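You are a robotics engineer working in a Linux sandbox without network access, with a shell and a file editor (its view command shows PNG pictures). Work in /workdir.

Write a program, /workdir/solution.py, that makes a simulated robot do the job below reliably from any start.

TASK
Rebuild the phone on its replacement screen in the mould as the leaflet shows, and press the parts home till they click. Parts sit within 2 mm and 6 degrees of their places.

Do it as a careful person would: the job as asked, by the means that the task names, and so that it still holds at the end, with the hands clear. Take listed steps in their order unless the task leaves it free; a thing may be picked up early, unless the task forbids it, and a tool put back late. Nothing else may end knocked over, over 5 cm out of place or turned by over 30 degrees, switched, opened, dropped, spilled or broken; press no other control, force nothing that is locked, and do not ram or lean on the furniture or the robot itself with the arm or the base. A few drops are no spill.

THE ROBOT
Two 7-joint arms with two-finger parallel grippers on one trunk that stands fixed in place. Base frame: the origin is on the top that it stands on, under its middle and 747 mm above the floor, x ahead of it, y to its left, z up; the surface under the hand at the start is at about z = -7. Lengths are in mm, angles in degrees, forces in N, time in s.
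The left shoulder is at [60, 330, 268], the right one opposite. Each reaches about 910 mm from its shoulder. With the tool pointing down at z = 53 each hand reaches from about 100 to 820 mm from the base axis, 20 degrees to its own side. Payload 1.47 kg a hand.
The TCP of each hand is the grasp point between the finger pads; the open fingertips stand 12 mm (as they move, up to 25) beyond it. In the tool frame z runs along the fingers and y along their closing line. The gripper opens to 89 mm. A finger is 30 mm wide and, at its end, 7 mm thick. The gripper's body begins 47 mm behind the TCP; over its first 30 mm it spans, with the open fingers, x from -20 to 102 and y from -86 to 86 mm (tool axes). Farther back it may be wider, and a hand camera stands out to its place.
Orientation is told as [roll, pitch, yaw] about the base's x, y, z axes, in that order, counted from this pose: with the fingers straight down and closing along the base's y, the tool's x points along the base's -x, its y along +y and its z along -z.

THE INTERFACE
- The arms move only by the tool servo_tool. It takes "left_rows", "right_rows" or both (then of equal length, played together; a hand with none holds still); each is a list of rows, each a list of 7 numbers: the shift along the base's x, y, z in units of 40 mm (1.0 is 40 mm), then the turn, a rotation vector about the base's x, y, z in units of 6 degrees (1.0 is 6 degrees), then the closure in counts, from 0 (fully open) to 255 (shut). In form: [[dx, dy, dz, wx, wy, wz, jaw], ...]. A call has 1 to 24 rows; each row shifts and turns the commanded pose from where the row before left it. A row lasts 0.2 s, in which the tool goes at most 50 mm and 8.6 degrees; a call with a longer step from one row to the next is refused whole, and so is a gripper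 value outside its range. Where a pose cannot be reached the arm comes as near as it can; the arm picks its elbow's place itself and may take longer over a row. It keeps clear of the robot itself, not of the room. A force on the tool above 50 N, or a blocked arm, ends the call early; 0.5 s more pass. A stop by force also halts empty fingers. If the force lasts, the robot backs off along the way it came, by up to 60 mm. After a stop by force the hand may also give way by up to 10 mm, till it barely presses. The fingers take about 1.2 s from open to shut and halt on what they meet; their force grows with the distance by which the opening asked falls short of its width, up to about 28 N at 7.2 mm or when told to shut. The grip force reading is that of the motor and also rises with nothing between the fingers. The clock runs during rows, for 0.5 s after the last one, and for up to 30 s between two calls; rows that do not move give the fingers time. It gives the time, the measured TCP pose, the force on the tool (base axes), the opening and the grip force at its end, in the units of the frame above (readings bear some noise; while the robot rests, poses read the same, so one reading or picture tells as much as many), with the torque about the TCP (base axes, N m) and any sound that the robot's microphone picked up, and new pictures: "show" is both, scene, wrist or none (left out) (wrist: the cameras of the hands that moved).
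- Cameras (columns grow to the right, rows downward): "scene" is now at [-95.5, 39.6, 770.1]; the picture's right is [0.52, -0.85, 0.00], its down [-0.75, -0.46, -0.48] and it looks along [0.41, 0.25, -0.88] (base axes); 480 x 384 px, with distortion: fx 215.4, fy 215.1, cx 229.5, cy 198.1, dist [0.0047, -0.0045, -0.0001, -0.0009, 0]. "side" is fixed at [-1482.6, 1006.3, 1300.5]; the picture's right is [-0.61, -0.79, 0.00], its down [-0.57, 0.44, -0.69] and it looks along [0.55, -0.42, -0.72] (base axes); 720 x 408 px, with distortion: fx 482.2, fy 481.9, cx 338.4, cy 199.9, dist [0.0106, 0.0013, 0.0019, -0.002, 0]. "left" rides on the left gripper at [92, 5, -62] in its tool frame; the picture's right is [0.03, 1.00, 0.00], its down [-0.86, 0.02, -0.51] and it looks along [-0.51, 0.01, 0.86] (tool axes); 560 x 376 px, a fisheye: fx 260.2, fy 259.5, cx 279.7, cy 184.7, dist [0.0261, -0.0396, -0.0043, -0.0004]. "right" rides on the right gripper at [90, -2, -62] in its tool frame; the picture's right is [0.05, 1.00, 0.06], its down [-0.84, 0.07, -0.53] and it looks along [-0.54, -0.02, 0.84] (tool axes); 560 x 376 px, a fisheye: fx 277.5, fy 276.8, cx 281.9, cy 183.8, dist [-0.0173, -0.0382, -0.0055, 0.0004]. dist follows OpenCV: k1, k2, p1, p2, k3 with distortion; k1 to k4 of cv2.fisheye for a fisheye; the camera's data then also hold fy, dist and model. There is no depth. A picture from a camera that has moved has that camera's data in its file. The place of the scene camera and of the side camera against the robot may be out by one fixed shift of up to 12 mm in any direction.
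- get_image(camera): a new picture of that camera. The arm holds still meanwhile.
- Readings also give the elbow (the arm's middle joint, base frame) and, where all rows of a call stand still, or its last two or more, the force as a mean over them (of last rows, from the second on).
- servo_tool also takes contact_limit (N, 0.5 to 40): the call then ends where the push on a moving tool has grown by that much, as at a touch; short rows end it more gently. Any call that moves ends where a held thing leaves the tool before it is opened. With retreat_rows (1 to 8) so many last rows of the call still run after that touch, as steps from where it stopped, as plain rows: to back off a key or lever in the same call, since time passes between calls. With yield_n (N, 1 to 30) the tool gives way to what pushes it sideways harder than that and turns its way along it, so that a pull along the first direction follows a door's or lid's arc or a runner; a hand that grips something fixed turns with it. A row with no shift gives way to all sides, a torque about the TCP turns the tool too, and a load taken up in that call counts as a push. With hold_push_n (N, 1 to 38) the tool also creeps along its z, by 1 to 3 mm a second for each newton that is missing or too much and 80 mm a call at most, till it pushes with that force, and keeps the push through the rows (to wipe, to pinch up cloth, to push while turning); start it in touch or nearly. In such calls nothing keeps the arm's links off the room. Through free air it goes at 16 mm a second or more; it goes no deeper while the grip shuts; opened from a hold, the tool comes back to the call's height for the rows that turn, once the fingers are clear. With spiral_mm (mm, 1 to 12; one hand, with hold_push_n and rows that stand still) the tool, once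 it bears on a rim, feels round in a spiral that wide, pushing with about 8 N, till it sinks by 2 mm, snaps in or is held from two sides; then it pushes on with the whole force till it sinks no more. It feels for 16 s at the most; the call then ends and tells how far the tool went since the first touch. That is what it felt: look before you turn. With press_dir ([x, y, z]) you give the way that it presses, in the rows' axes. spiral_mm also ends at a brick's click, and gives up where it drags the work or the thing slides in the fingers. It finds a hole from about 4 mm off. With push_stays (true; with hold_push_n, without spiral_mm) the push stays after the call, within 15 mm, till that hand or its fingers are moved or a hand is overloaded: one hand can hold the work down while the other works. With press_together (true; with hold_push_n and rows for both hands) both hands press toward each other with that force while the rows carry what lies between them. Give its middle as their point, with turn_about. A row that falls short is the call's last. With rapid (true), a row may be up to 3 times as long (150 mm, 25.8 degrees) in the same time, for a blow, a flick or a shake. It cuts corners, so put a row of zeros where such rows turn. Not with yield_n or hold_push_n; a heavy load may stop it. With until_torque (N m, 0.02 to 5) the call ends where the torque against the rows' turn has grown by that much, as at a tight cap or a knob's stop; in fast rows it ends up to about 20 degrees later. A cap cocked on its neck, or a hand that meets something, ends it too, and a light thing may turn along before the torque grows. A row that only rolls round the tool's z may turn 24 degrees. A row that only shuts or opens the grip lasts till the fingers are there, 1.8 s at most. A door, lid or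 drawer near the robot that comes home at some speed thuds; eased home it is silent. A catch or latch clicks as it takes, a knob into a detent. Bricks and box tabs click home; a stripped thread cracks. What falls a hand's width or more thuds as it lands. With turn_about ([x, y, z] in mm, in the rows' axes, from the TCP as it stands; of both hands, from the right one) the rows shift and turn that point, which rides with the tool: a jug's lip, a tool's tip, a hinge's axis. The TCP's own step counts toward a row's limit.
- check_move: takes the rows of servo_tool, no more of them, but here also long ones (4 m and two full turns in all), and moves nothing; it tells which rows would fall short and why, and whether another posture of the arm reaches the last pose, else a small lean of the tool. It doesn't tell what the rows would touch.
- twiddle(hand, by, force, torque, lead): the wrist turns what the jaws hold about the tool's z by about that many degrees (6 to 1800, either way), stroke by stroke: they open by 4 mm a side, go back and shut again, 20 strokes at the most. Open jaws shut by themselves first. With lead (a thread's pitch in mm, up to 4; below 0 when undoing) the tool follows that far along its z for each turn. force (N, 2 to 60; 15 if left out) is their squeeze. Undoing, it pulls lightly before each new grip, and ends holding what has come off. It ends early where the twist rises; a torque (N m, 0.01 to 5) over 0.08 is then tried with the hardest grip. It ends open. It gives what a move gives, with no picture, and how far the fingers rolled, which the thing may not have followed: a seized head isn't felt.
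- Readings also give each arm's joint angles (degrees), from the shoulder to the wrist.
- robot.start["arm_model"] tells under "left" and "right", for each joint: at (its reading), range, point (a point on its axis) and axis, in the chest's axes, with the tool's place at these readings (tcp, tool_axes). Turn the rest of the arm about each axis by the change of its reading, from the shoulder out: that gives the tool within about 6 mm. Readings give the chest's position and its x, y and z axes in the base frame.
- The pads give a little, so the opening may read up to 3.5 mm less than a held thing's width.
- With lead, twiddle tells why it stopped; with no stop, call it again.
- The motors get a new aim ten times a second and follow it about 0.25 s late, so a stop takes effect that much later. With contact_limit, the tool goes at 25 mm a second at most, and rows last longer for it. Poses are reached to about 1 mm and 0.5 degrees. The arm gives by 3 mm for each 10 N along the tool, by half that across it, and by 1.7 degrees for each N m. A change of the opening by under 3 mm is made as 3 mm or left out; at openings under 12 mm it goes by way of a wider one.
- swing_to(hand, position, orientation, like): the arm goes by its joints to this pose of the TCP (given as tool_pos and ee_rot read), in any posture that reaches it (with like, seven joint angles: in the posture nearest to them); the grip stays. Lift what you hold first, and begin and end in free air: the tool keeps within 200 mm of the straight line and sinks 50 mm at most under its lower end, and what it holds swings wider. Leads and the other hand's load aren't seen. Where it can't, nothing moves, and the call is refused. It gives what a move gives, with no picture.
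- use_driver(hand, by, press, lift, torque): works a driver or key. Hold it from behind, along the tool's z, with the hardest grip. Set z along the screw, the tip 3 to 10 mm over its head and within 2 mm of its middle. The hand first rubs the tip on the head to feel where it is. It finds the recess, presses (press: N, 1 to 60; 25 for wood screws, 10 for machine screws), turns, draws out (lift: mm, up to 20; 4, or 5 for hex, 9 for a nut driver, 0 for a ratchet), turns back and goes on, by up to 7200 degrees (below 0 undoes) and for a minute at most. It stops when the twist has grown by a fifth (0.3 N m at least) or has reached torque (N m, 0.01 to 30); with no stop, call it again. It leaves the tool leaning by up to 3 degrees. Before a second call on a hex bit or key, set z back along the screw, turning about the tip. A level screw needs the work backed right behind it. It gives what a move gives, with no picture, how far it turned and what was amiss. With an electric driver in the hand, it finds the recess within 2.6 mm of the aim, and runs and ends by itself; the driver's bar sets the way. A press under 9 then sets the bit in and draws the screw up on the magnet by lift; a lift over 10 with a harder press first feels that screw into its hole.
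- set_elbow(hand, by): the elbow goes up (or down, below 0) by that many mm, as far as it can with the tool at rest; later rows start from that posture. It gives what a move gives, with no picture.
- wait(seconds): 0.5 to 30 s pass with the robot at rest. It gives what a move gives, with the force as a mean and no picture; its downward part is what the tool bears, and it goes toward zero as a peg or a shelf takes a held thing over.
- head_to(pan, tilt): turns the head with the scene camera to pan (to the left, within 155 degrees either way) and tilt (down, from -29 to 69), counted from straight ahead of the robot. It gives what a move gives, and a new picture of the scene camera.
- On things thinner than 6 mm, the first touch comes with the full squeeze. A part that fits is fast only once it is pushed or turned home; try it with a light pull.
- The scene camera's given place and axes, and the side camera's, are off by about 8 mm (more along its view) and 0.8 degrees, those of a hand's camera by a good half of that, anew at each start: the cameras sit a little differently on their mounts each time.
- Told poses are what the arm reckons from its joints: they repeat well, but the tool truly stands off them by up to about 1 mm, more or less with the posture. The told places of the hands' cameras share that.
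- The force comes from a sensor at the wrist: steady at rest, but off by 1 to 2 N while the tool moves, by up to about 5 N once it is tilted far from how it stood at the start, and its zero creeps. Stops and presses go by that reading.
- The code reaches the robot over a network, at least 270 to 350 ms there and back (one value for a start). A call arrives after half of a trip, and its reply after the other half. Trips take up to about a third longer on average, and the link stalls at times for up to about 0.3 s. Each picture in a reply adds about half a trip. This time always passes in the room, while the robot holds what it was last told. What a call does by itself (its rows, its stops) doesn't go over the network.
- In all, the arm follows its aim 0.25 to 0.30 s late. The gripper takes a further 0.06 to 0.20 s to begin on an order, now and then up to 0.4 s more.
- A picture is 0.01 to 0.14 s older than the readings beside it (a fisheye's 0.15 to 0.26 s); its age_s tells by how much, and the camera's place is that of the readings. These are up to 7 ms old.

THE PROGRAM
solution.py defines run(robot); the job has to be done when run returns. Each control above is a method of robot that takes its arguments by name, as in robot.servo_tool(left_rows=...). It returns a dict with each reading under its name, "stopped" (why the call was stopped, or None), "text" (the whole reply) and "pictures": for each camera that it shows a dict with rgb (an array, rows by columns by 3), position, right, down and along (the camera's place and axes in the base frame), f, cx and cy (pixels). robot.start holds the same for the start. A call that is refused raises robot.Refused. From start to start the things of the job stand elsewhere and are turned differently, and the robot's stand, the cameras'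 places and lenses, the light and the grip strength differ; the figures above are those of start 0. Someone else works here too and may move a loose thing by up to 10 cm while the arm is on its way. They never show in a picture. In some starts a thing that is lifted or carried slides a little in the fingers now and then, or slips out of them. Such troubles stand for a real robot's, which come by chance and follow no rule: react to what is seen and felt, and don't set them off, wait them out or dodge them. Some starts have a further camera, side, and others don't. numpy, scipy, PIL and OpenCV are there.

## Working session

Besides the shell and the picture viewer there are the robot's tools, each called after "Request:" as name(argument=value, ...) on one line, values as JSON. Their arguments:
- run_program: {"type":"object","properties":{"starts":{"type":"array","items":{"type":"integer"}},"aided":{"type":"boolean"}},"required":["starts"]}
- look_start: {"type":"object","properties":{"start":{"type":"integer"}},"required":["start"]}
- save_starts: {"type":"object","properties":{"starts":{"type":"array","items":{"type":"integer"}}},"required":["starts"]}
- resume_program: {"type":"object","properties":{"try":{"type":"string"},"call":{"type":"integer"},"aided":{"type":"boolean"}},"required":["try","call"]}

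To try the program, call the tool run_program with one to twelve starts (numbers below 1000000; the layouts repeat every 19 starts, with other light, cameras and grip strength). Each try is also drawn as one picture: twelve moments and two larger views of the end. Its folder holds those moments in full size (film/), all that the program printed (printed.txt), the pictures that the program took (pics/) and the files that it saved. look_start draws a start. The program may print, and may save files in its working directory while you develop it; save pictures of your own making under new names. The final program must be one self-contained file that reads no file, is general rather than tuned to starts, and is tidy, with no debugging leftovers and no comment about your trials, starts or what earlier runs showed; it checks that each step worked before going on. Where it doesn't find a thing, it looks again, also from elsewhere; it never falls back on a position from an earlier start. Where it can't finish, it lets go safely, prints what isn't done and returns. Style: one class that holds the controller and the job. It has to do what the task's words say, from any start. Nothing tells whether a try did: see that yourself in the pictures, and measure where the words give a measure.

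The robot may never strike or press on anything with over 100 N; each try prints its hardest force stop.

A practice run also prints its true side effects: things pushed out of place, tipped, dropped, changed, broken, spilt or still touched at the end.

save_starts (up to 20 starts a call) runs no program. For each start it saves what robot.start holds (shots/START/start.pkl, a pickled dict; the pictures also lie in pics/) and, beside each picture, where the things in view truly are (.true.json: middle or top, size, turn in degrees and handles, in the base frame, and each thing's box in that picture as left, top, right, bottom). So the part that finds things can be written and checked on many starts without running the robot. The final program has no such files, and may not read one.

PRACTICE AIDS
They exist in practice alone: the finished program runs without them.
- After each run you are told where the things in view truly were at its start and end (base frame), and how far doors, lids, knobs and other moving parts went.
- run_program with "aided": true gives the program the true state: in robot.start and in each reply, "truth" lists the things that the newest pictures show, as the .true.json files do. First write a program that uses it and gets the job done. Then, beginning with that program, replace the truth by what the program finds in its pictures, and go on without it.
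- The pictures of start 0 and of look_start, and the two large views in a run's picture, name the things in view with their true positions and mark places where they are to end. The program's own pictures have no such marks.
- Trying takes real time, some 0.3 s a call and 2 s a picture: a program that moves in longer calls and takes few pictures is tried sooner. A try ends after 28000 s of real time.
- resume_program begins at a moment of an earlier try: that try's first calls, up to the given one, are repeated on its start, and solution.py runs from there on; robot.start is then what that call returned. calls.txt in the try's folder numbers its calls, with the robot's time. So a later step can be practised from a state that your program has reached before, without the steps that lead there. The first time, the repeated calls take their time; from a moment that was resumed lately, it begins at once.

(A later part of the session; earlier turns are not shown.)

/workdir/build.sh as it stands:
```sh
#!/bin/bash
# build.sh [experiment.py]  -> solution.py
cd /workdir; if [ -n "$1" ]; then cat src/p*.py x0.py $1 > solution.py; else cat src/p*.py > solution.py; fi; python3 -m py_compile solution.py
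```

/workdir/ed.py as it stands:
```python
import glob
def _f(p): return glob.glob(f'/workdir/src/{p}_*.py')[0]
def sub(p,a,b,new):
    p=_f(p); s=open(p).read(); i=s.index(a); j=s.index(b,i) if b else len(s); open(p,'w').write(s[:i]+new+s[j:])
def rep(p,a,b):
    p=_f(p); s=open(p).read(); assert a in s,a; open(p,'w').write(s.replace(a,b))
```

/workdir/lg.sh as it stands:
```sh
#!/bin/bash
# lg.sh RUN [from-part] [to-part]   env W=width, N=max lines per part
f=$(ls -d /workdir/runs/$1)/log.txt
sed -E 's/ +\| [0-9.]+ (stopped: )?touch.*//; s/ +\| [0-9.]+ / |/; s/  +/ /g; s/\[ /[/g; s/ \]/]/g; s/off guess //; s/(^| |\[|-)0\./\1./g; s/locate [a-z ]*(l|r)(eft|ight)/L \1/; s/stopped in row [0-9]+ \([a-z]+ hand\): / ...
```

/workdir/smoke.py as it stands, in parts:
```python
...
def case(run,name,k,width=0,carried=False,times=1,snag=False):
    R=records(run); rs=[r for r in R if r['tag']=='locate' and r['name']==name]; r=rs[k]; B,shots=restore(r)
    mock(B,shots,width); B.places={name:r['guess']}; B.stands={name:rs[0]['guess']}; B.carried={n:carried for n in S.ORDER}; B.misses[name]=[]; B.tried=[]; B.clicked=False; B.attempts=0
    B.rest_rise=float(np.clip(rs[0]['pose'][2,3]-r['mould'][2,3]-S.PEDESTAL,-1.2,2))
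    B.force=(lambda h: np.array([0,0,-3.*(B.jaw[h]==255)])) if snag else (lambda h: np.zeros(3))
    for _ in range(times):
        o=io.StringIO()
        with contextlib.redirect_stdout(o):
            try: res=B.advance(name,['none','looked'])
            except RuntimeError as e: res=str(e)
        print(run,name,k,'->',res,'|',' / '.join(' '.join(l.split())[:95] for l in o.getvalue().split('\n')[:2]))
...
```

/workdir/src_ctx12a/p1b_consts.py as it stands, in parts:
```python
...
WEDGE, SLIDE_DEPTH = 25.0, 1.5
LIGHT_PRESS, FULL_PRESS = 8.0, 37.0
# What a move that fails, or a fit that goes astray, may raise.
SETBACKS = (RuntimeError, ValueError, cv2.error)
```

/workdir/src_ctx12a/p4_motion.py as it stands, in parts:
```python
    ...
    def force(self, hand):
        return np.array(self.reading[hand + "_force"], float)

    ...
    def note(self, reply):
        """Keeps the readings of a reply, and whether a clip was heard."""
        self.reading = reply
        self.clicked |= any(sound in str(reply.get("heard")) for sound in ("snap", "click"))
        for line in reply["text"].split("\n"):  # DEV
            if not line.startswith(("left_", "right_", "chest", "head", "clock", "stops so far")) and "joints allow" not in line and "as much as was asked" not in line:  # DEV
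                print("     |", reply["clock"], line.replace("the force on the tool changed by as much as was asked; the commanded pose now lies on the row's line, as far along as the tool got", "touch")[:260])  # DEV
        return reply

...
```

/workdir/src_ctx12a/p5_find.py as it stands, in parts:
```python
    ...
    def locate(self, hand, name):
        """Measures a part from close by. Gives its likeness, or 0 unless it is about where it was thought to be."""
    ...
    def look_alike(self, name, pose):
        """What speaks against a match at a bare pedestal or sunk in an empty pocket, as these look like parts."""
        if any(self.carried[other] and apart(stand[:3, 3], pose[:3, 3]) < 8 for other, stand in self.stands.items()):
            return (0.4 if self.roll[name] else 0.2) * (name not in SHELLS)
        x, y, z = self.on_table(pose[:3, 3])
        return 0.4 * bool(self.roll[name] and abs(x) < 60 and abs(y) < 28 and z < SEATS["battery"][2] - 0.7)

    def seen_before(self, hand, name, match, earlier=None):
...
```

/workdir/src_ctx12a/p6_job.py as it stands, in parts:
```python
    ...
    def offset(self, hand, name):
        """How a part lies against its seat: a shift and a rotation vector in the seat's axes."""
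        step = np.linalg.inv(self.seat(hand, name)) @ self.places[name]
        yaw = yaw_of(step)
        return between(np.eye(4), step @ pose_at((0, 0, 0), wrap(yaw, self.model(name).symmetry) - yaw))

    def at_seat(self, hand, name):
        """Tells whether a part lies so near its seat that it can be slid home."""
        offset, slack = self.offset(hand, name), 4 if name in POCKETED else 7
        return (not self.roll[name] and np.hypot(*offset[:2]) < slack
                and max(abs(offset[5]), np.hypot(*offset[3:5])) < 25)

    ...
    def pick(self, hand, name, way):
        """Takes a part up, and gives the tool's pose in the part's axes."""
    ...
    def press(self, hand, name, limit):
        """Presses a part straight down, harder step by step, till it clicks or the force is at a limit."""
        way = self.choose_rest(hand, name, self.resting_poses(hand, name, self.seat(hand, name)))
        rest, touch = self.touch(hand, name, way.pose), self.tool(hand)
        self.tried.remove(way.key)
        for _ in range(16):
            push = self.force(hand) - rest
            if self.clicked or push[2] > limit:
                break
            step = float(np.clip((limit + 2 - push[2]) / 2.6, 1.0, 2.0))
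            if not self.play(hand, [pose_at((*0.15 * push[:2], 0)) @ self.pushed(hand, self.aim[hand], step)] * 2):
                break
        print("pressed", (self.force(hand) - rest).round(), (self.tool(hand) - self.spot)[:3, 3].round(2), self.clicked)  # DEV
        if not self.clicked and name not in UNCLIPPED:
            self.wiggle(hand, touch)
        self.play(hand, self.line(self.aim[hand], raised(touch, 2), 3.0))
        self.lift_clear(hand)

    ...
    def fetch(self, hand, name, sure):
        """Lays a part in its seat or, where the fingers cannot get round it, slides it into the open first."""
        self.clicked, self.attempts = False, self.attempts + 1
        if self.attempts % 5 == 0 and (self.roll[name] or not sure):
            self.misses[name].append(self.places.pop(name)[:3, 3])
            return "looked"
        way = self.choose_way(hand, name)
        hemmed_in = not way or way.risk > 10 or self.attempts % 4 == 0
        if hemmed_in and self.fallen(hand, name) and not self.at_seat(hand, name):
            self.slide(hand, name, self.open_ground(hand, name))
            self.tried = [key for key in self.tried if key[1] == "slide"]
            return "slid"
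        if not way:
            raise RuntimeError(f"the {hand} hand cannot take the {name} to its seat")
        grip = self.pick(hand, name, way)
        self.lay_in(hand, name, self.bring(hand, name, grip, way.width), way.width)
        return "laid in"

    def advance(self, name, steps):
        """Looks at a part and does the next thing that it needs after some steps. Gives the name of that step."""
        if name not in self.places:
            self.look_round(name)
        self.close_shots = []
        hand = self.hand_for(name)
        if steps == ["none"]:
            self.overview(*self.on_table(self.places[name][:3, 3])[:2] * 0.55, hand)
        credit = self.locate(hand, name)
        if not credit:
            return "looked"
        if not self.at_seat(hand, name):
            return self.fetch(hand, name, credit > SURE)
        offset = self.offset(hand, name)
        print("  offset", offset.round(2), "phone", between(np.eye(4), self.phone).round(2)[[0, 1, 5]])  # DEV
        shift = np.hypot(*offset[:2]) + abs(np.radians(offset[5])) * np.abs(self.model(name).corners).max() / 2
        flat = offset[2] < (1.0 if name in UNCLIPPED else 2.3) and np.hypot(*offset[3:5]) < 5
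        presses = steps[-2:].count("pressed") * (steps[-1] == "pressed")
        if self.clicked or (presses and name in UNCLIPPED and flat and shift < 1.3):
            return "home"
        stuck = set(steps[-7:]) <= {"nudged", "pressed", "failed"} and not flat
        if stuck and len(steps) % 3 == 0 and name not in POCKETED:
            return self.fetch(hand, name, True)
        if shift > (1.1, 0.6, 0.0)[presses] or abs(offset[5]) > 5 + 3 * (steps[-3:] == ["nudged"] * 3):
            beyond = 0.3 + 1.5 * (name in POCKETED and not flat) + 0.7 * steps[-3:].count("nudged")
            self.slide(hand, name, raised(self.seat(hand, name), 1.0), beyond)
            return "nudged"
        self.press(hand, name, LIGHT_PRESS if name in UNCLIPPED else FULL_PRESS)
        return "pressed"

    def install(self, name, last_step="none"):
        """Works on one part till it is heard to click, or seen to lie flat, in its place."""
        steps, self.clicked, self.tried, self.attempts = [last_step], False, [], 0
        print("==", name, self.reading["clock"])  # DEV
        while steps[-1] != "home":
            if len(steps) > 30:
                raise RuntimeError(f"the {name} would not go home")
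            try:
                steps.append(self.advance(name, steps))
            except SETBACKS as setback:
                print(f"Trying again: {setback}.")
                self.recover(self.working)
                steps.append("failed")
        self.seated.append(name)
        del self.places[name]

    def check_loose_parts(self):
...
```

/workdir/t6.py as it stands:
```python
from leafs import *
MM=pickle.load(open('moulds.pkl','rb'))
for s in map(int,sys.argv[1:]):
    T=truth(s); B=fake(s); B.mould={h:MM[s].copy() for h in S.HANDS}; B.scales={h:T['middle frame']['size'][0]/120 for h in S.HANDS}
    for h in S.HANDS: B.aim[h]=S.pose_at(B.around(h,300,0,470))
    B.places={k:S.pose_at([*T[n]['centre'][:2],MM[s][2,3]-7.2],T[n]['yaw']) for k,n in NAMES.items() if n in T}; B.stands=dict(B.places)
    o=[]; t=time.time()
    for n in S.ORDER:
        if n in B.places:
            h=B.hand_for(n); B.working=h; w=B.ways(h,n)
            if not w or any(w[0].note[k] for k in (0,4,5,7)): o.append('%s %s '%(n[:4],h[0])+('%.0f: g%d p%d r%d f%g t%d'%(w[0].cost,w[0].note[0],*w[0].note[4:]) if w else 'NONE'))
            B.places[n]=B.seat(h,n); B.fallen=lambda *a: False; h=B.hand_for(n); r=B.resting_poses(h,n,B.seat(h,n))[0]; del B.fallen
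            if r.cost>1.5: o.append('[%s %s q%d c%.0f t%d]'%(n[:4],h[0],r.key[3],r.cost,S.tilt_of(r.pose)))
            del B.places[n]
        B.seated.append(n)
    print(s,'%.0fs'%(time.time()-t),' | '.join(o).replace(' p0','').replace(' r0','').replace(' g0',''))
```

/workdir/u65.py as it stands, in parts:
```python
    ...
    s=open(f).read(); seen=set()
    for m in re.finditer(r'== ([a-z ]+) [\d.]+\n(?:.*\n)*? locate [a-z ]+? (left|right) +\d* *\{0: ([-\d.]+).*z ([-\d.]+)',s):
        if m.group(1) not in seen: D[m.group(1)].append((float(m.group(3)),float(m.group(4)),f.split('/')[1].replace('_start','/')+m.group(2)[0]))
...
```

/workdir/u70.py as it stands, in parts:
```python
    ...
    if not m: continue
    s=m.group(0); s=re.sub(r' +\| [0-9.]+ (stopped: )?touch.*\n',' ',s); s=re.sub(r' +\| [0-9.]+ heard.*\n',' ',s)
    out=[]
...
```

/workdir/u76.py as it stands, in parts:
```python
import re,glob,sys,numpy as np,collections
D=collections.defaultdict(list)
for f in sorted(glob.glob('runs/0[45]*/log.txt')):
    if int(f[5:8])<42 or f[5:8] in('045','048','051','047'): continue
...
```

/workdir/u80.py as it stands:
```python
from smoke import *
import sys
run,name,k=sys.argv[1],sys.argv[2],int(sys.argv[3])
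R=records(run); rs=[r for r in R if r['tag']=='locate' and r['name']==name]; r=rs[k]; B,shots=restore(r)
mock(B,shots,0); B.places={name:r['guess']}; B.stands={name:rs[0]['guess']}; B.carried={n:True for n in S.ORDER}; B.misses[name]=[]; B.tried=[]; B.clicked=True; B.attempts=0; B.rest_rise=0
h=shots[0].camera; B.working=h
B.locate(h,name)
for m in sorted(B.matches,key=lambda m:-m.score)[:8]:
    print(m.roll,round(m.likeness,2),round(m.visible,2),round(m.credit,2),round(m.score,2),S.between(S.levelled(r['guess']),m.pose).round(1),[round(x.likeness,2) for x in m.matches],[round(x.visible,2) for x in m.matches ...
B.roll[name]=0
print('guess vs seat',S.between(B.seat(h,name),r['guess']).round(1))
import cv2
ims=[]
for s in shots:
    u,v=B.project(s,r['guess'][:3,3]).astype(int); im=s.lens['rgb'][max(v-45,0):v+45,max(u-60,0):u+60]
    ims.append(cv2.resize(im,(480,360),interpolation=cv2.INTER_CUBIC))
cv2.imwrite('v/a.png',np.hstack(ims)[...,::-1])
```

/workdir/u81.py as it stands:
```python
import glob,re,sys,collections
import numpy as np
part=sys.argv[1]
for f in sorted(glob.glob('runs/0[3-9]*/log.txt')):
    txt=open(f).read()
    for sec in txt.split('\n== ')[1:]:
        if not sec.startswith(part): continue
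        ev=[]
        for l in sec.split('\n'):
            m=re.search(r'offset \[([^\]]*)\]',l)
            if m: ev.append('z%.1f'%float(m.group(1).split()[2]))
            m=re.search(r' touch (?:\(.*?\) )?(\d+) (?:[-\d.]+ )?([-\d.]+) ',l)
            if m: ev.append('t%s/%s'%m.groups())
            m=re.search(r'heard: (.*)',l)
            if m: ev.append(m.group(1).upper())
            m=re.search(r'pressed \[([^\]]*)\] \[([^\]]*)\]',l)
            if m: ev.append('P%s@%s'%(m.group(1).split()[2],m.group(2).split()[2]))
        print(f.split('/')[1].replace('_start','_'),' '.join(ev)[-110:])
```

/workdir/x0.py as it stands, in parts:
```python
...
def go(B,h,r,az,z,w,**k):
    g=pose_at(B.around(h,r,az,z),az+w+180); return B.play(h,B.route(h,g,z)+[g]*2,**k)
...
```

Request:
resume_program(try="053_start1029", call=359, aided=true)

```text
start 1029: the program crashed; ended at 1027 s after 21 calls; force stops 2, the hardest at 53 N; side effects: none; picture: runs/058_start1029/film.png
truly, at the start (base frame, mm): replacement screen middle [144.0, -64.0, 12.0], turned 135.0 degrees; small earpiece middle [428.0, 350.0, 13.0], turned -137.0 degrees; coin motor middle [439.0, 237.0, 13.0], turned 48.0 degrees; middle frame middle [81.0, -135.0, 13.0], turned 140.0 degrees; green main board middle [503.0, 304.0, 13.0], turned -148.0 degrees; square camera middle [388.0, 313.0, 14.0], turned 47.0 degrees; blue socket board middle [517.0, 433.0, 13.0], turned 41.0 degrees; black loudspeaker middle [471.0, 389.0, 13.0], turned 65.0 degrees; flat battery middle [571.0, 358.0, 14.0], turned 21.0 degrees; steel shield middle [470.0, 269.0, 13.0], turned -161.0 degrees; blue rear cover middle [213.0, 10.0, 10.0], turned 140.0 degrees; leaflet middle [582.0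, 71.0, 122.0], turned -137.0 degrees; component rest middle [483.0, 340.0, 4.0], turned -137.0 degrees
truly, at the end (base frame, mm): replacement screen middle [295.0, 175.0, 20.0], turned -130.0 degrees; small earpiece middle [261.0, 135.0, 24.0], turned -130.0 degrees; middle frame middle [295.0, 175.0, 23.0], turned -130.0 degrees; green main board middle [268.0, 144.0, 24.0], turned -130.0 degrees; square camera middle [274.0, 125.0, 25.0], turned 140.0 degrees; blue socket board middle [331.0, 208.0, 24.0], turned -131.0 degrees; black loudspeaker middle [331.0, 208.0, 27.0], turned -131.0 degrees; flat battery middle [571.0, 358.0, 14.0], turned 22.0 degrees; steel shield middle [471.0, 268.0, 13.0], turned -163.0 degrees; blue rear cover middle [213.0, 10.0, 10.0], turned 140.0 degrees; component rest middle [484.0, 340.0, 4.0], turned -137.0 degrees; leaflet middle [582.0, 71.0, 122.0], turned -137.0 degrees; shell rest middle [147.0, -60.0, 4.0], turned -133.0 degrees
start 999.4 [330.6, 208.0, 51.9] [-3.7, 2.4, 26.3] 'snap, pop'
hold 1000.6 [330.6, 208.0, 51.9] [-3.4, 2.4, 26.2] 'snap'
hold 1001.9 [330.6, 208.0, 51.9] [-3.4, 2.3, 26.3] None
down 1003.2 [330.7, 208.0, 51.8] [-5.0, 3.6, 32.1] None
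down 1004.4 [330.7, 208.0, 51.8] [-6.2, 4.5, 35.3] None
up 1005.7 [330.7, 208.0, 51.9] [-4.0, 3.0, 29.2] None
up 1007.0 [330.6, 208.1, 52.0] [-1.4, 1.8, 22.5] None
up 1008.2 [330.6, 208.1, 52.0] [-0.1, 1.1, 19.3] None
up 1009.5 [330.5, 208.1, 52.2] [2.7, 0.3, 13.2] None
up 1010.7 [328.8, 208.6, 52.3] [0.7, 0.9, 9.4] None
up 1012.0 [328.4, 208.9, 52.5] [2.1, -0.5, 3.8] None
up 1013.3 [325.9, 210.0, 52.4] [-0.2, 0.3, 0.4] None
down 1014.5 [326.1, 209.9, 52.2] [-3.1, 1.4, 7.2] None
down 1015.8 [326.3, 209.8, 52.0] [-6.3, 2.8, 15.6] None
down 1017.1 [326.7, 209.3, 52.2] [-9.1, 4.3, 22.5] None
down 1018.3 [326.8, 209.4, 52.1] [-11.9, 5.9, 29.3] None
down 1019.8 [326.9, 209.5, 53.0] [-0.3, 0.3, 0.7] None
down 1021.0 [327.3, 209.3, 52.3] [-4.0, 1.8, 10.6] None
down 1022.3 [327.3, 209.3, 52.2] [-6.9, 3.1, 17.4] None
down 1023.5 [327.4, 209.4, 52.0] [-11.1, 4.9, 27.2] None
down 1025.1 [327.6, 209.2, 52.8] [-0.1, 0.5, 1.0] None
off 1026.7 [327.3, 208.9, 81.9] [0.0, 0.6, -0.2] None
experiment
```

```bash
cd /workdir && cat src/p0_head.py && grep -n "clicked" src/*.py smoke.py t6.py e_*.py | cut -c1-140 && sed -n '/^class/,$p' src/p2_helpers.py
```

```text
"""Rebuilds a phone in its mould, part by part, as the leaflet shows.

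Things are found by matching drawn models of them against the pictures of the
hand cameras. Lengths are in mm, angles in degrees and forces in N.
"""
from itertools import product
from types import SimpleNamespace

import cv2
import numpy as np
from scipy.spatial.transform import Rotation

src/p2_helpers.py:141:        self.clicked = False
src/p4_motion.py:40:        self.clicked |= any(sound in str(reply.get("heard")) for sound in ("snap", "click"))
src/p6_job.py:428:            if self.clicked or push[2] > limit:
src/p6_job.py:433:        print("pressed", (self.force(hand) - rest).round(), (self.tool(hand) - self.spot)[:3, 3].round(2), self.clicked)  
src/p6_job.py:434:        if not self.clicked and name not in UNCLIPPED:
src/p6_job.py:444:        print("  wiggled", self.clicked)  # DEV
src/p6_job.py:469:        self.clicked, self.attempts = False, self.attempts + 1
src/p6_job.py:503:        if self.clicked or (presses and name in UNCLIPPED and flat and shift < 1.3):
src/p6_job.py:517:        steps, self.clicked, self.tried, self.attempts = [last_step], False, [], 0
smoke.py:18:    mock(B,shots,width); B.places={name:r['guess']}; B.stands={name:rs[0]['guess']}; B.carried={n:carried for n in S.ORDER}; B.m
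e_rev.py:11:        print("!!!", name, "reversed" if name == self.reverse else "right way", "click", self.clicked)
e_rev.py:12:        if not self.clicked:
class PhoneBuilder:
    """The controller of the robot and the job that it does."""

    def __init__(self, robot):
        self.robot = robot
        self.reading = robot.start
        self.aim = {hand: self.tool(hand) for hand in HANDS}
        self.jaw = {hand: 0 for hand in HANDS}
        self.scales = {hand: 1.0 for hand in HANDS}
        self.mount = {camera: np.eye(4) for camera in HANDS + ("scene",)}
        self.gain = {camera: np.ones(3, np.float32) for camera in self.mount}
        self.models = {}
        self.mould = {}
        self.phone = np.eye(4)
        self.places = {}
        self.stands = {}
        self.row_heading = 0.0
        self.rest_rise = 0.0
        self.album = []
        self.close_shots = []
        self.last_seen = {name: 0 for name in ORDER}
        self.trails = {name: [] for name in ORDER}
        self.misses = {name: [] for name in ORDER}
        self.roll = {name: 0 for name in SHAPES}
        self.carried = {name: False for name in ORDER}
        self.seated = []
        self.attempts = 0
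        self.tried = []
        self.clicked = False
        self.working = HANDS[0]
        self.records = []  # DEV
        self.drift = []  # DEV

    @property
    def scale(self):
        """The size of the phone against its drawing, as the working hand measures it."""
        return self.scales[self.working]
```

```bash
cd /workdir && python3 - <<'E'
from ed import *
rep('p0','''from itertools import product
''','''import re
from itertools import product
''')
rep('p2','''        self.clicked = False
''','''        self.clip_sounds = []
''')
rep('p2','''        return self.scales[self.working]
''','''        return self.scales[self.working]

    @property
    def clicked(self):
        """Tells whether the part at work has been heard to click, and not to pop out again since."""
        return bool(self.clip_sounds) and self.clip_sounds[-1] != "pop"
''')
rep('p4','''        """Keeps the readings of a reply, and whether a clip was heard."""''','''        """Keeps the readings of a reply, and the sounds of clips that take or let go."""''')
rep('p4','''        self.clicked |= any(sound in str(reply.get("heard")) for sound in ("snap", "click"))
''','''        self.clip_sounds += re.findall("snap|click|pop", str(reply.get("heard")))
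''')
rep('p1b','''LIGHT_PRESS, FULL_PRESS = 8.0, 37.0
''','''LIGHT_PRESS, FULL_PRESS = 8.0, 37.0
# A clip clicks a little short of home, so the press goes on by this much.
FOLLOW_THROUGH = 8.0
''')
rep('p5','''        """What speaks against a match at a bare pedestal or sunk in an empty pocket, as these look like parts."""''',
'''        """What speaks against a match at a bare pedestal, sunk in an empty pocket or buried under the phone."""''')
rep('p5','''        return 0.4 * bool(self.roll[name] and abs(x) < 60 and abs(y) < 28 and z < SEATS["battery"][2] - 0.7)
''','''        lowest = SEATS["battery"][2] - 0.7 if self.roll[name] else -2.5
        return 0.4 * bool(abs(x) < 60 and abs(y) < 28 and z < lowest)
''')
rep('p6','''        """Presses a part straight down, harder step by step, till it clicks or the force is at a limit."""''',
'''        """Presses a part straight down, harder step by step, till beyond its click or up to a limit of force."""''')
rep('p6','''        for _ in range(16):
            push = self.force(hand) - rest
            if self.clicked or push[2] > limit:
                break
            step = float(np.clip((limit + 2 - push[2]) / 2.6, 1.0, 2.0))
''','''        for _ in range(20):
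            push = self.force(hand) - rest
            if self.clicked:
                limit = min(limit, push[2] + FOLLOW_THROUGH)
            if push[2] > limit:
                break
            step = float(np.clip((min(limit, 30.0) + 2 - push[2]) / 2.6, 1.0, 2.0))
''')
rep('p6','''        self.clicked, self.attempts = False, self.attempts + 1
''','''        self.attempts += 1
''')
rep('p6','''        grip = self.pick(hand, name, way)
''','''        grip, self.clip_sounds = self.pick(hand, name, way), []
''')
rep('p6','''        credit = self.locate(hand, name)
        if not credit:
''','''        height = self.offset(self.working, name)[2]
        credit = self.locate(hand, name)
        if self.clicked and (credit < VERY_LIKE or self.at_seat(hand, name)):
            print("  offset", credit and self.offset(hand, name).round(2))  # DEV
            return "home"  # A click counts unless the part is plainly seen elsewhere.
        if not credit:
''')
rep('p6','''        if self.clicked or (presses and name in UNCLIPPED and flat and shift < 1.3):
''','''        sunk = self.clip_sounds and offset[2] < height - 0.6
        if presses and flat and shift < 1.3 and (name in UNCLIPPED or sunk):
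''')
rep('p6','''        steps, self.clicked, self.tried, self.attempts = [last_step], False, [], 0
''','''        steps, self.clip_sounds, self.tried, self.attempts = [last_step], [], [], 0
''')
rep('p6','''        self.seated.append(name)
        del self.places[name]
''','''        self.seated.append(name)
        self.places.pop(name, None)
''')
E
sed -i 's/B.clicked=False/B.clip_sounds=[]/' smoke.py; sed -i 's/B.clicked=True/B.clip_sounds=["snap"]/' u80.py
./build.sh && python3 u80.py 056_start2003 camera 5 | head -3 | cut -c1-150 && python3 smoke.py | cut -c1-70 && python3 t6.py 3 2>&1 | tail -5
```

```text
 locate camera right  {0: np.float64(0.68), 90: np.float64(0.04), 180: np.float64(0.38)} 18 off guess [ -0.1   0.1  -0.2  -0.   -0.  107. ] z 5.43
0 0.67 1.0 0.67 0.67 [ -0.1   0.1  -0.2  -0.   -0.  107. ] [0.86, 0.48] [1.0, 1.0]
0 0.63 1.0 0.63 0.63 [-0.3 -0.1 -0.2  0.   0.  -2.4] [0.9, 0.37] [1.0, 1.0]
053_start1034 main board 0 -> laid in | locate main board left {0: np.
053_start1034 camera 1 -> pressed | locate camera right {0: np.float64
053_start1034 camera 3 -> pressed | locate camera right {0: np.float64
053_start1031 camera 1 -> nudged | locate camera right {0: np.float64(
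053_start1034 camera 8 -> looked | locate camera right {0: np.float64(
053_start1030 motor 0 -> the fingers missed the motor | locate motor r
053_start1030 motor 2 -> laid in | locate motor right 180 {0: np.float
053_start1031 motor 0 -> looked | locate motor left {0: np.float64(0.0
053_start1031 motor 0 -> laid in | locate motor left 180 {0: np.float6
3 11s fram l 1: g2 f0 t0
```

```bash
cd /workdir && cat runs/0[3-5]*/log.txt | grep -o "| [0-9.]* .*" | sed -E 's/^\| [0-9.]+ //; s/[-0-9.]+/N/g; s/(left|right)/H/g' | cut -c1-110 | sort | uniq -c | sort -rn | head -24
```

```text
    486 heard: snap
    366 hardest press of base, trunk or arm so far: N N
    140 stopped in row N (H hand): the held thing H the tool; the commanded pose is now the measured one
    123 H hand out of reach, approached as far as the arm can: row N (row N: the arm would meet the robot's body; shor
     74 H hand out of reach, approached as far as the arm can: row N (row N: the arm would meet the other arm; short b
     33 stopped in row N (H hand): the force on the tool passed its limit at N N (the readings are from after the stop
     25 the H forearm leant on something, up to N N
     16 stopped in row N (H hand): the arm was blocked (forearm on something outside); the commanded pose is now the m
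     10 heard: snap, pop
      9 heard: pop
      9 N N | N   N N | N N N | far? far? far? |
      6 H hand out of reach, approached as far as the arm can: row N (row N: joint N, N at its end (N is at the should
      3 stopped (H hand): the arm was blocked (forearm on something outside); the commanded pose is now the measured o
      3 N N | N   N N | far? far? far? | far? far? far? |
      2 the H upper arm leant on something, up to N N
      2 stopped in row N (H hand): the arm was blocked (upper arm on something outside); the commanded pose is now the
      2 H hand out of reach, approached as far as the arm can: row N (row N: joint N at its end (N is at the shoulder)
      1 stopped in row N (H hand): the arm was blocked; the commanded pose is now the measured one
      1 stopped in row N (H hand): the arm was blocked (hand on something outside); the commanded pose is now the meas
      1 stopped (H hand): the arm was blocked; the commanded pose is now the measured one
      1 heard: thud, thud
      1 heard: thud
      1 N N | N N   N | far? far? far? |
      1 N N | N N   N | N N N |
```

Request:
run_program(starts=[2003,2008,2022,1020,1025,1032,1034,1029], aided=true)

```text
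start 2003: the program ran to its end; ended at 1663 s after 587 calls; force stops 0; side effects: none; picture: runs/059_start2003/film.png
truly, at the start (base frame, mm): replacement screen middle [223.0, 601.0, 16.0], turned -1.0 degrees; small earpiece middle [144.0, 4.0, 16.0], turned 74.0 degrees; coin motor middle [144.0, -55.0, 16.0], turned 76.0 degrees; middle frame middle [220.0, 517.0, 17.0], turned -23.0 degrees; green main board middle [236.0, 28.0, 15.0], turned -103.0 degrees; square camera middle [239.0, -63.0, 17.0], turned -77.0 degrees; blue socket board middle [143.0, 126.0, 15.0], turned -74.0 degrees; black loudspeaker middle [144.0, 62.0, 16.0], turned 81.0 degrees; flat battery middle [241.0, 113.0, 16.0], turned 114.0 degrees; steel shield middle [239.0, -16.0, 15.0], turned 100.0 degrees; blue rear cover middle [231.0, 686.0, 14.0], turned 179.0 degrees; leaflet middle [464.0, 172.0, 142.0], turned -100.0 degrees; shell rest middle [227.0, 603.0, 7.0], turned -93.0 degrees; component rest middle [190.0, 37.0, 7.0], turned -89.0 degrees
truly, at the end (base frame, mm): replacement screen middle [197.0, 283.0, 21.0], turned -92.0 degrees; middle frame middle [197.0, 283.0, 24.0], turned -92.0 degrees; green main board middle [196.0, 244.0, 25.0], turned -90.0 degrees; blue socket board middle [204.0, 328.0, 25.0], turned -91.0 degrees; black loudspeaker middle [204.0, 328.0, 27.0], turned -91.0 degrees; flat battery middle [197.0, 289.0, 26.0], turned -92.0 degrees; steel shield middle [196.0, 250.0, 27.0], turned -92.0 degrees; blue rear cover middle [197.0, 283.0, 28.0], turned -91.0 degrees; leaflet middle [464.0, 172.0, 142.0], turned -100.0 degrees
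END 1662.7 11

start 2008: the program ran to its end; ended at 1726 s after 582 calls; force stops 0; side effects: none; picture: runs/059_start2008/film.png
truly, at the start (base frame, mm): replacement screen middle [257.0, 383.0, 6.0], turned -7.0 degrees; small earpiece middle [219.0, -52.0, 8.0], turned -85.0 degrees; coin motor middle [224.0, -108.0, 8.0], turned -71.0 degrees; middle frame middle [234.0, 484.0, 7.0], turned 17.0 degrees; green main board middle [298.0, -17.0, 8.0], turned -85.0 degrees; square camera middle [305.0, -113.0, 9.0], turned -63.0 degrees; blue socket board middle [210.0, 68.0, 8.0], turned -67.0 degrees; black loudspeaker middle [211.0, 10.0, 8.0], turned -74.0 degrees; flat battery middle [292.0, 70.0, 9.0], turned -90.0 degrees; steel shield middle [303.0, -67.0, 8.0], turned 86.0 degrees; blue rear cover middle [207.0, 578.0, 4.0], turned -164.0 degrees; leaflet middle [470.0, 100.0, 118.0], turned -86.0 degrees; component rest middle [257.0, -15.0, -1.0], turned -85.0 degrees; shell rest middle [234.0, 479.0, -2.0], turned -76.0 degrees
truly, at the end (base frame, mm): replacement screen middle [186.0, 232.0, 14.0], turned -93.0 degrees; middle frame middle [186.0, 232.0, 17.0], turned -92.0 degrees; green main board middle [185.0, 191.0, 18.0], turned -92.0 degrees; blue socket board middle [194.0, 280.0, 18.0], turned -94.0 degrees; black loudspeaker middle [194.0, 280.0, 20.0], turned -94.0 degrees; flat battery middle [187.0, 239.0, 19.0], turned -92.0 degrees; steel shield middle [185.0, 198.0, 20.0], turned -92.0 degrees; blue rear cover middle [186.0, 232.0, 21.0], turned -93.0 degrees; leaflet middle [470.0, 100.0, 118.0], turned -86.0 degrees
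END 1725.6 11

start 2022: the program ran to its end; ended at 1591 s after 555 calls; force stops 1, the hardest at 50 N; side effects: none; picture: runs/059_start2022/film.png
truly, at the start (base frame, mm): replacement screen middle [223.0, 601.0, 16.0], turned -1.0 degrees; small earpiece middle [144.0, 4.0, 16.0], turned 74.0 degrees; coin motor middle [144.0, -55.0, 16.0], turned 76.0 degrees; middle frame middle [220.0, 517.0, 17.0], turned -23.0 degrees; green main board middle [236.0, 28.0, 15.0], turned -103.0 degrees; square camera middle [239.0, -63.0, 17.0], turned -77.0 degrees; blue socket board middle [143.0, 126.0, 15.0], turned -74.0 degrees; black loudspeaker middle [144.0, 62.0, 16.0], turned 81.0 degrees; flat battery middle [241.0, 113.0, 16.0], turned 114.0 degrees; steel shield middle [239.0, -16.0, 15.0], turned 100.0 degrees; blue rear cover middle [231.0, 686.0, 14.0], turned 179.0 degrees; leaflet middle [464.0, 172.0, 142.0], turned -100.0 degrees; component rest middle [190.0, 37.0, 7.0], turned -89.0 degrees; shell rest middle [227.0, 603.0, 7.0], turned -93.0 degrees
truly, at the end (base frame, mm): replacement screen middle [197.0, 283.0, 21.0], turned -92.0 degrees; middle frame middle [197.0, 283.0, 24.0], turned -92.0 degrees; green main board middle [196.0, 244.0, 25.0], turned -90.0 degrees; blue socket board middle [204.0, 328.0, 25.0], turned -91.0 degrees; flat battery middle [197.0, 289.0, 26.0], turned -91.0 degrees; steel shield middle [196.0, 250.0, 27.0], turned -90.0 degrees; blue rear cover middle [197.0, 283.0, 28.0], turned -92.0 degrees; leaflet middle [464.0, 172.0, 142.0], turned -100.0 degrees
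END 1591.2 11

start 1020: the program ran to its end; ended at 1643 s after 579 calls; force stops 0; side effects: none; picture: runs/059_start1020/film.png
truly, at the start (base frame, mm): replacement screen middle [257.0, 383.0, 6.0], turned -7.0 degrees; small earpiece middle [219.0, -52.0, 8.0], turned -85.0 degrees; coin motor middle [224.0, -108.0, 8.0], turned -71.0 degrees; middle frame middle [234.0, 484.0, 7.0], turned 17.0 degrees; green main board middle [298.0, -17.0, 8.0], turned -85.0 degrees; square camera middle [305.0, -113.0, 9.0], turned -63.0 degrees; blue socket board middle [210.0, 68.0, 8.0], turned -67.0 degrees; black loudspeaker middle [211.0, 10.0, 8.0], turned -74.0 degrees; flat battery middle [292.0, 70.0, 9.0], turned -90.0 degrees; steel shield middle [303.0, -67.0, 8.0], turned 86.0 degrees; blue rear cover middle [207.0, 578.0, 4.0], turned -164.0 degrees; leaflet middle [470.0, 100.0, 118.0], turned -86.0 degrees; component rest middle [257.0, -15.0, -1.0], turned -85.0 degrees; shell rest middle [234.0, 479.0, -2.0], turned -76.0 degrees
truly, at the end (base frame, mm): replacement screen middle [186.0, 232.0, 14.0], turned -93.0 degrees; middle frame middle [186.0, 232.0, 17.0], turned -93.0 degrees; green main board middle [184.0, 191.0, 18.0], turned -92.0 degrees; blue socket board middle [194.0, 279.0, 18.0], turned -93.0 degrees; black loudspeaker middle [194.0, 279.0, 20.0], turned -93.0 degrees; flat battery middle [186.0, 239.0, 19.0], turned -94.0 degrees; steel shield middle [184.0, 197.0, 20.0], turned -94.0 degrees; blue rear cover middle [186.0, 232.0, 21.0], turned -92.0 degrees; leaflet middle [470.0, 100.0, 118.0], turned -86.0 degrees
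END 1643.1 11

start 1025: the program ran to its end; ended at 1401 s after 530 calls; force stops 0; side effects: none; picture: runs/059_start1025/film.png
truly, at the start (base frame, mm): replacement screen middle [210.0, -246.0, 16.0], turned -161.0 degrees; small earpiece middle [268.0, 327.0, 16.0], turned 99.0 degrees; coin motor middle [259.0, 387.0, 16.0], turned 89.0 degrees; middle frame middle [200.0, -142.0, 16.0], turned 0.0 degrees; green main board middle [179.0, 289.0, 16.0], turned 100.0 degrees; square camera middle [163.0, 386.0, 17.0], turned 102.0 degrees; blue socket board middle [278.0, 258.0, 16.0], turned -99.0 degrees; black loudspeaker middle [288.0, 194.0, 16.0], turned -73.0 degrees; flat battery middle [193.0, 198.0, 17.0], turned 96.0 degrees; steel shield middle [172.0, 329.0, 16.0], turned -72.0 degrees; blue rear cover middle [230.0, -348.0, 13.0], turned 4.0 degrees; battery carton middle [578.0, 453.0, 95.0], turned -53.0 degrees; battery carton middle [573.0, 461.0, 56.0], turned -59.0 degrees; battery carton middle [578.0, 453.0, 18.0], turned -52.0 degrees; leaflet middle [538.0, -45.0, 123.0], turned -94.0 degrees; component rest middle [228.0, 285.0, 7.0], turned 99.0 degrees
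truly, at the end (base frame, mm): replacement screen middle [281.0, 13.0, 22.0], turned -86.0 degrees; small earpiece middle [284.0, -39.0, 26.0], turned -86.0 degrees; coin motor middle [257.0, 59.0, 26.0], turned 82.0 degrees; middle frame middle [281.0, 13.0, 25.0], turned -86.0 degrees; green main board middle [284.0, -28.0, 26.0], turned -86.0 degrees; square camera middle [301.0, -37.0, 27.0], turned 4.0 degrees; blue socket board middle [283.0, 61.0, 26.0], turned -86.0 degrees; black loudspeaker middle [283.0, 61.0, 28.0], turned -87.0 degrees; flat battery middle [280.0, 20.0, 27.0], turned -86.0 degrees; steel shield middle [283.0, -21.0, 28.0], turned -85.0 degrees; blue rear cover middle [281.0, 13.0, 29.0], turned -86.0 degrees
END 1400.9 11

start 1032: the program ran to its end; ended at 1556 s after 569 calls; force stops 1, the hardest at 50 N; side effects: none; picture: runs/059_start1032/film.png
truly, at the start (base frame, mm): replacement screen middle [251.0, -127.0, 13.0], turned -159.0 degrees; coin motor middle [282.0, 452.0, 15.0], turned 105.0 degrees; middle frame middle [235.0, -38.0, 14.0], turned 19.0 degrees; green main board middle [293.0, 555.0, 14.0], turned -87.0 degrees; blue socket board middle [206.0, 670.0, 14.0], turned 69.0 degrees; black loudspeaker middle [204.0, 608.0, 15.0], turned -92.0 degrees; flat battery middle [300.0, 651.0, 15.0], turned 75.0 degrees; steel shield middle [288.0, 509.0, 14.0], turned 90.0 degrees; blue rear cover middle [226.0, 55.0, 11.0], turned 13.0 degrees; leaflet middle [583.0, 167.0, 124.0], turned -101.0 degrees; shell rest middle [239.0, -37.0, 5.0], turned -85.0 degrees; component rest middle [246.0, 569.0, 6.0], turned -95.0 degrees
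truly, at the end (base frame, mm): replacement screen middle [290.0, 266.0, 21.0], turned -95.0 degrees; middle frame middle [290.0, 266.0, 24.0], turned -95.0 degrees; green main board middle [286.0, 225.0, 25.0], turned -94.0 degrees; blue socket board middle [301.0, 313.0, 25.0], turned -95.0 degrees; black loudspeaker middle [301.0, 313.0, 28.0], turned -95.0 degrees; flat battery middle [291.0, 273.0, 26.0], turned -95.0 degrees; steel shield middle [287.0, 231.0, 27.0], turned -95.0 degrees; blue rear cover middle [290.0, 266.0, 28.0], turned -95.0 degrees
Trying again: the cover did not get to the mould.
END 1556.3 11

start 1034: the program ran to its end; ended at 1667 s after 571 calls; force stops 0; side effects: none; picture: runs/059_start1034/film.png
truly, at the start (base frame, mm): replacement screen middle [223.0, 601.0, 16.0], turned -1.0 degrees; small earpiece middle [144.0, 4.0, 16.0], turned 74.0 degrees; coin motor middle [144.0, -55.0, 16.0], turned 76.0 degrees; middle frame middle [220.0, 517.0, 17.0], turned -23.0 degrees; green main board middle [236.0, 28.0, 15.0], turned -103.0 degrees; square camera middle [239.0, -63.0, 17.0], turned -77.0 degrees; blue socket board middle [143.0, 126.0, 15.0], turned -74.0 degrees; black loudspeaker middle [144.0, 62.0, 16.0], turned 81.0 degrees; flat battery middle [241.0, 113.0, 16.0], turned 114.0 degrees; steel shield middle [239.0, -16.0, 15.0], turned 100.0 degrees; blue rear cover middle [231.0, 686.0, 14.0], turned 179.0 degrees; leaflet middle [464.0, 172.0, 142.0], turned -100.0 degrees; component rest middle [190.0, 37.0, 7.0], turned -89.0 degrees; shell rest middle [227.0, 603.0, 7.0], turned -93.0 degrees
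truly, at the end (base frame, mm): replacement screen middle [197.0, 283.0, 21.0], turned -92.0 degrees; middle frame middle [197.0, 283.0, 24.0], turned -92.0 degrees; green main board middle [196.0, 244.0, 25.0], turned -91.0 degrees; blue socket board middle [204.0, 328.0, 25.0], turned -92.0 degrees; flat battery middle [197.0, 289.0, 26.0], turned -92.0 degrees; steel shield middle [196.0, 250.0, 27.0], turned -92.0 degrees; blue rear cover middle [197.0, 283.0, 28.0], turned -91.0 degrees; leaflet middle [464.0, 172.0, 142.0], turned -100.0 degrees
Trying again: the fingers do not feel the frame.
Trying again: the fingers do not feel the frame.
END 1666.4 11

start 1029: the program ran to its end; ended at 1364 s after 510 calls; force stops 1, the hardest at 50 N; side effects: none; picture: runs/059_start1029/film.png
truly, at the start (base frame, mm): replacement screen middle [144.0, -64.0, 12.0], turned 135.0 degrees; small earpiece middle [428.0, 350.0, 13.0], turned -137.0 degrees; coin motor middle [439.0, 237.0, 13.0], turned 48.0 degrees; middle frame middle [81.0, -135.0, 13.0], turned 140.0 degrees; green main board middle [503.0, 304.0, 13.0], turned -148.0 degrees; square camera middle [388.0, 313.0, 14.0], turned 47.0 degrees; blue socket board middle [517.0, 433.0, 13.0], turned 41.0 degrees; black loudspeaker middle [471.0, 389.0, 13.0], turned 65.0 degrees; flat battery middle [571.0, 358.0, 14.0], turned 21.0 degrees; steel shield middle [470.0, 269.0, 13.0], turned -161.0 degrees; blue rear cover middle [213.0, 10.0, 10.0], turned 140.0 degrees; leaflet middle [582.0, 71.0, 122.0], turned -137.0 degrees; component rest middle [483.0, 340.0, 4.0], turned -137.0 degrees
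truly, at the end (base frame, mm): replacement screen middle [295.0, 176.0, 20.0], turned -130.0 degrees; small earpiece middle [260.0, 135.0, 24.0], turned -131.0 degrees; coin motor middle [310.0, 225.0, 24.0], turned 128.0 degrees; middle frame middle [295.0, 176.0, 23.0], turned -131.0 degrees; green main board middle [268.0, 144.0, 24.0], turned -130.0 degrees; square camera middle [274.0, 125.0, 25.0], turned 141.0 degrees; blue socket board middle [331.0, 209.0, 24.0], turned -129.0 degrees; black loudspeaker middle [331.0, 209.0, 27.0], turned -130.0 degrees; flat battery middle [299.0, 181.0, 25.0], turned -130.0 degrees; steel shield middle [272.0, 149.0, 26.0], turned -130.0 degrees; blue rear cover middle [295.0, 176.0, 27.0], turned -131.0 degrees
END 1364.0 11
```

```bash
cd /workdir && python3 u81.py battery | grep ^059; python3 u81.py loudspeaker | grep ^059; for d in runs/059*; do echo $d $(grep -o "heard: .*" $d/log.txt | sed 's/heard: //' | tr '\n' '|'); done; grep -l "leant on\|hardest press" runs/0[3-5]*/log.txt | tr '\n' ' '; echo; for s in 2022 1032 1029; do W=150 ./lg.sh 059_start$s | grep -B3 -A2 "passed its limit" | grep -v "^ L"; echo; done; W=170 ./lg.sh 059_start1034 frame main
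```

```text
059_1020 z1.6 t15/1.3 SNAP P24.@-0.1 z0.4
059_1025 z1.1 t0/2.03 SNAP P28.@0.73 z-0.1
059_1029 z1.4 t0/1.94 SNAP P27.@0.64 z0.2
059_1032 z1.6 t0/2.14 SNAP P24.@1.44 POP z1.6 t0/2.04 SNAP P22.@0.94 z0.3
059_1034 z1.2 t19/0.82 SNAP P25.@-0.88 z0.2
059_2003 z0.9 t20/0.7 SNAP P25.@-1. z-0.2
059_2008 z1.0 t15/1.03 SNAP P26.@-0.47 z0.3
059_2022 z1.1 t20/0.87 SNAP P28.@-0.33 POP z1.2 t20/1.01 SNAP P18.@-0.69 z-0.1
059_1020 z1.9 t19/1.56 SNAP P38.@-1.54 z0.5
059_1025 z1.8 t0/2.23 SNAP POP P27.@0.53 SNAP z0.2
059_1029 z1.5 t0/2.03 SNAP, POP SNAP P3.@0.63 z0.2
059_1032 z1.2 t0/2.03 SNAP POP SNAP P3.@0.63 z0.0
059_1034 z1.6 t20/1.56 SNAP POP P25.@-0.54 SNAP z0.3
059_2003 z1.2 t21/1.47 SNAP POP SNAP P29.@-0.83 z-0.3
059_2008 z2.3 t19/1.21 SNAP P33.@-0.99 z1.0
059_2022 z0.6 t20/0.92 z0.8 t21/1.58 SNAP POP SNAP P31.@-0.72 z-0.5
runs/059_start1020 snap|snap|snap|snap|snap|snap|snap|snap|
runs/059_start1025 snap|snap|snap|snap|snap|pop|snap|snap|snap|snap|
runs/059_start1029 snap|snap|snap|snap|snap, pop|snap|snap|snap|snap|
runs/059_start1032 snap|snap|snap|snap|snap|pop|snap|snap|pop|snap|snap|snap|
runs/059_start1034 snap|snap|snap|snap|snap|pop|snap|snap|snap|snap|
runs/059_start2003 snap|snap|snap|snap|snap|pop|snap|snap|snap|snap|
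runs/059_start2008 snap|snap|snap|snap|snap|snap|snap|snap|
runs/059_start2022 snap|snap|snap|snap|snap|pop|snap|snap|pop|snap|snap|snap|
runs/041_start22/log.txt runs/059_start1029/log.txt 
 |heard: pop
 |heard: snap
pressed [-3. -. 31.] [.62 .33 -.72] True
 |the force on the tool passed its limit at 50 N
 offset [.18 -.43 -.48 -. .01 -.3]

 rest ('left',2) .0 touch 0 2.03 |heard: snap
 |heard: pop
 |heard: snap
 |the force on the tool passed its limit at 50 N
pressed [-1. -1. 3.] [.38 -.36 .63] True

 offset [-.09 .14 1.49 -.02 .01 -.06]
 rest ('left',2) .0 touch 0 2.03 |heard: snap,pop
 |heard: snap
 |the force on the tool passed its limit at 50 N
pressed [-2. . 3.] [-.03 -.77 .63] True

== frame 320.4
 L l {0: .81} 2 [.1 1.1 1.5 . . .3] z -5.7
 way left (0,0,0,0,0,0,11.0,15) 7.4 risk .0 r 246 152
 ll .87 1.0 [.5 .38 -.11] grip False [.2 .35 .46] 55.1 54.7 [.2 -.7 .8] lifted 54.7 [.4 . -.1]
 held .84 .97 [.5 .33 -.17 . -. .12] put 0 True [.17 .19 2.05] fall 11.0
 L l {0: .78} 2 [.4 -1.3 -.3 . -. .2] z 2.66
 offset [.16 -1.26 .63 . . .24]
 rest ('left',0) 2.3 touch 19 -2.36 slid [-.2 1.5 -.2] [-.2 .6 .9 -.] [-1.9 -2.3 4.5]
 L l {0: .77} 2 [-.2 -.9 -.4 . -. .5] z 2.61
 offset [-.23 -.91 .58 . . .51]
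 rest ('left',0) 4.3 touch 19 -1.94 slid [.5 1.9 -.5] [.5 1. 1.5 -.7] [-5. .7 9.1]
 L l {0: .8} 2 [-.5 -.8 -.5 . -. .5] z 2.58
 offset [-.36 -.88 .55 . . .46]
 rest ('left',6) 5.8 TA: the fingers do not feel the frame.
 L l {0: .8} 2 [.3 -.2 -.1 . -. .] z 2.47
 offset [-.28 -.98 .44 . . .48]
 rest ('left',4) 4.5 TA: the fingers do not feel the frame.
 L l {0: .79} 2 [-.1 .2 -.1 . -. -.1] z 2.48
 offset [-.28 -.84 .45 . . .43]
 rest ('left',0) 6.3 touch 19 -1.92 slid [.6 1.8 -.4] [.3 .4 2.5 -.6] [-2.4 1. 8.2]
 L l {0: .79} 2 [. -.9 -.4 . -. .4] z 2.6
 offset [-.06 -.83 .57 . . .44]
 rest ('left',2) 2.3 touch 19 -1.49 |heard: snap
pressed [-2. 2. 33.] [-.02 .11 -4.69] True
 L l {0: .79} 2 [-.2 -.2 -1.2 . . .] z 1.41
 offset [-.19 -.95 -.62 . . .51]
```

```bash
cd /workdir && grep -n "leant on\|hardest press" runs/059_start1029/log.txt | head -3 | cut -c1-220; n=$(grep -n "leant on\|hardest press" runs/059_start1029/log.txt | head -1 | cut -d: -f1); sed -n "$((n-8)),$((n+3))p" runs/059_start1029/log.txt | cut -c1-200; grep "hardest press" runs/059_start1029/log.txt | tail -1 | cut -c1-200
```

```text
131:     | 1357.8 the right forearm leant on something, up to 11 N
  last look 0.53 1.0 [ 0.1   0.31 -0.14] grip False [-0.3  -0.34 -0.83] 58.7 58.5 [ 0.7 -0.5  1.2] lifted 58.5 [-0.4 -0.1 -0.3]
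  held 0.25 0.97 [ 0.17  0.13  0.    0.   -0.    0.28] phone [ 0.13  0.1  -0.02] put 0 True [-0.1   0.45  5.19] fall 0.0
 locate cover right  {0: 0.75} 2 off guess [-0.2 -0.   0.   0.  -0.   0. ] z 6.45
  offset [-0.19  0.06  0.9  -0.02  0.   -0.08] phone [ 0.13  0.1  -0.02]
  rest ('right', 0) 0.0  touch 0 1.7      | 1335.4 heard: snap
pressed [ 1. -1. 22.] [ 0.35 -0.29 -0.  ] True
 locate cover right  {0: 0.81} 2 off guess [ 0.1 -0.2 -1.4  0.   0.   0. ] z 5.1
  offset [-0.16 -0.02 -0.45 -0.02  0.   -0.08]
     | 1357.8 the right forearm leant on something, up to 11 N
END 1364.0 11
```

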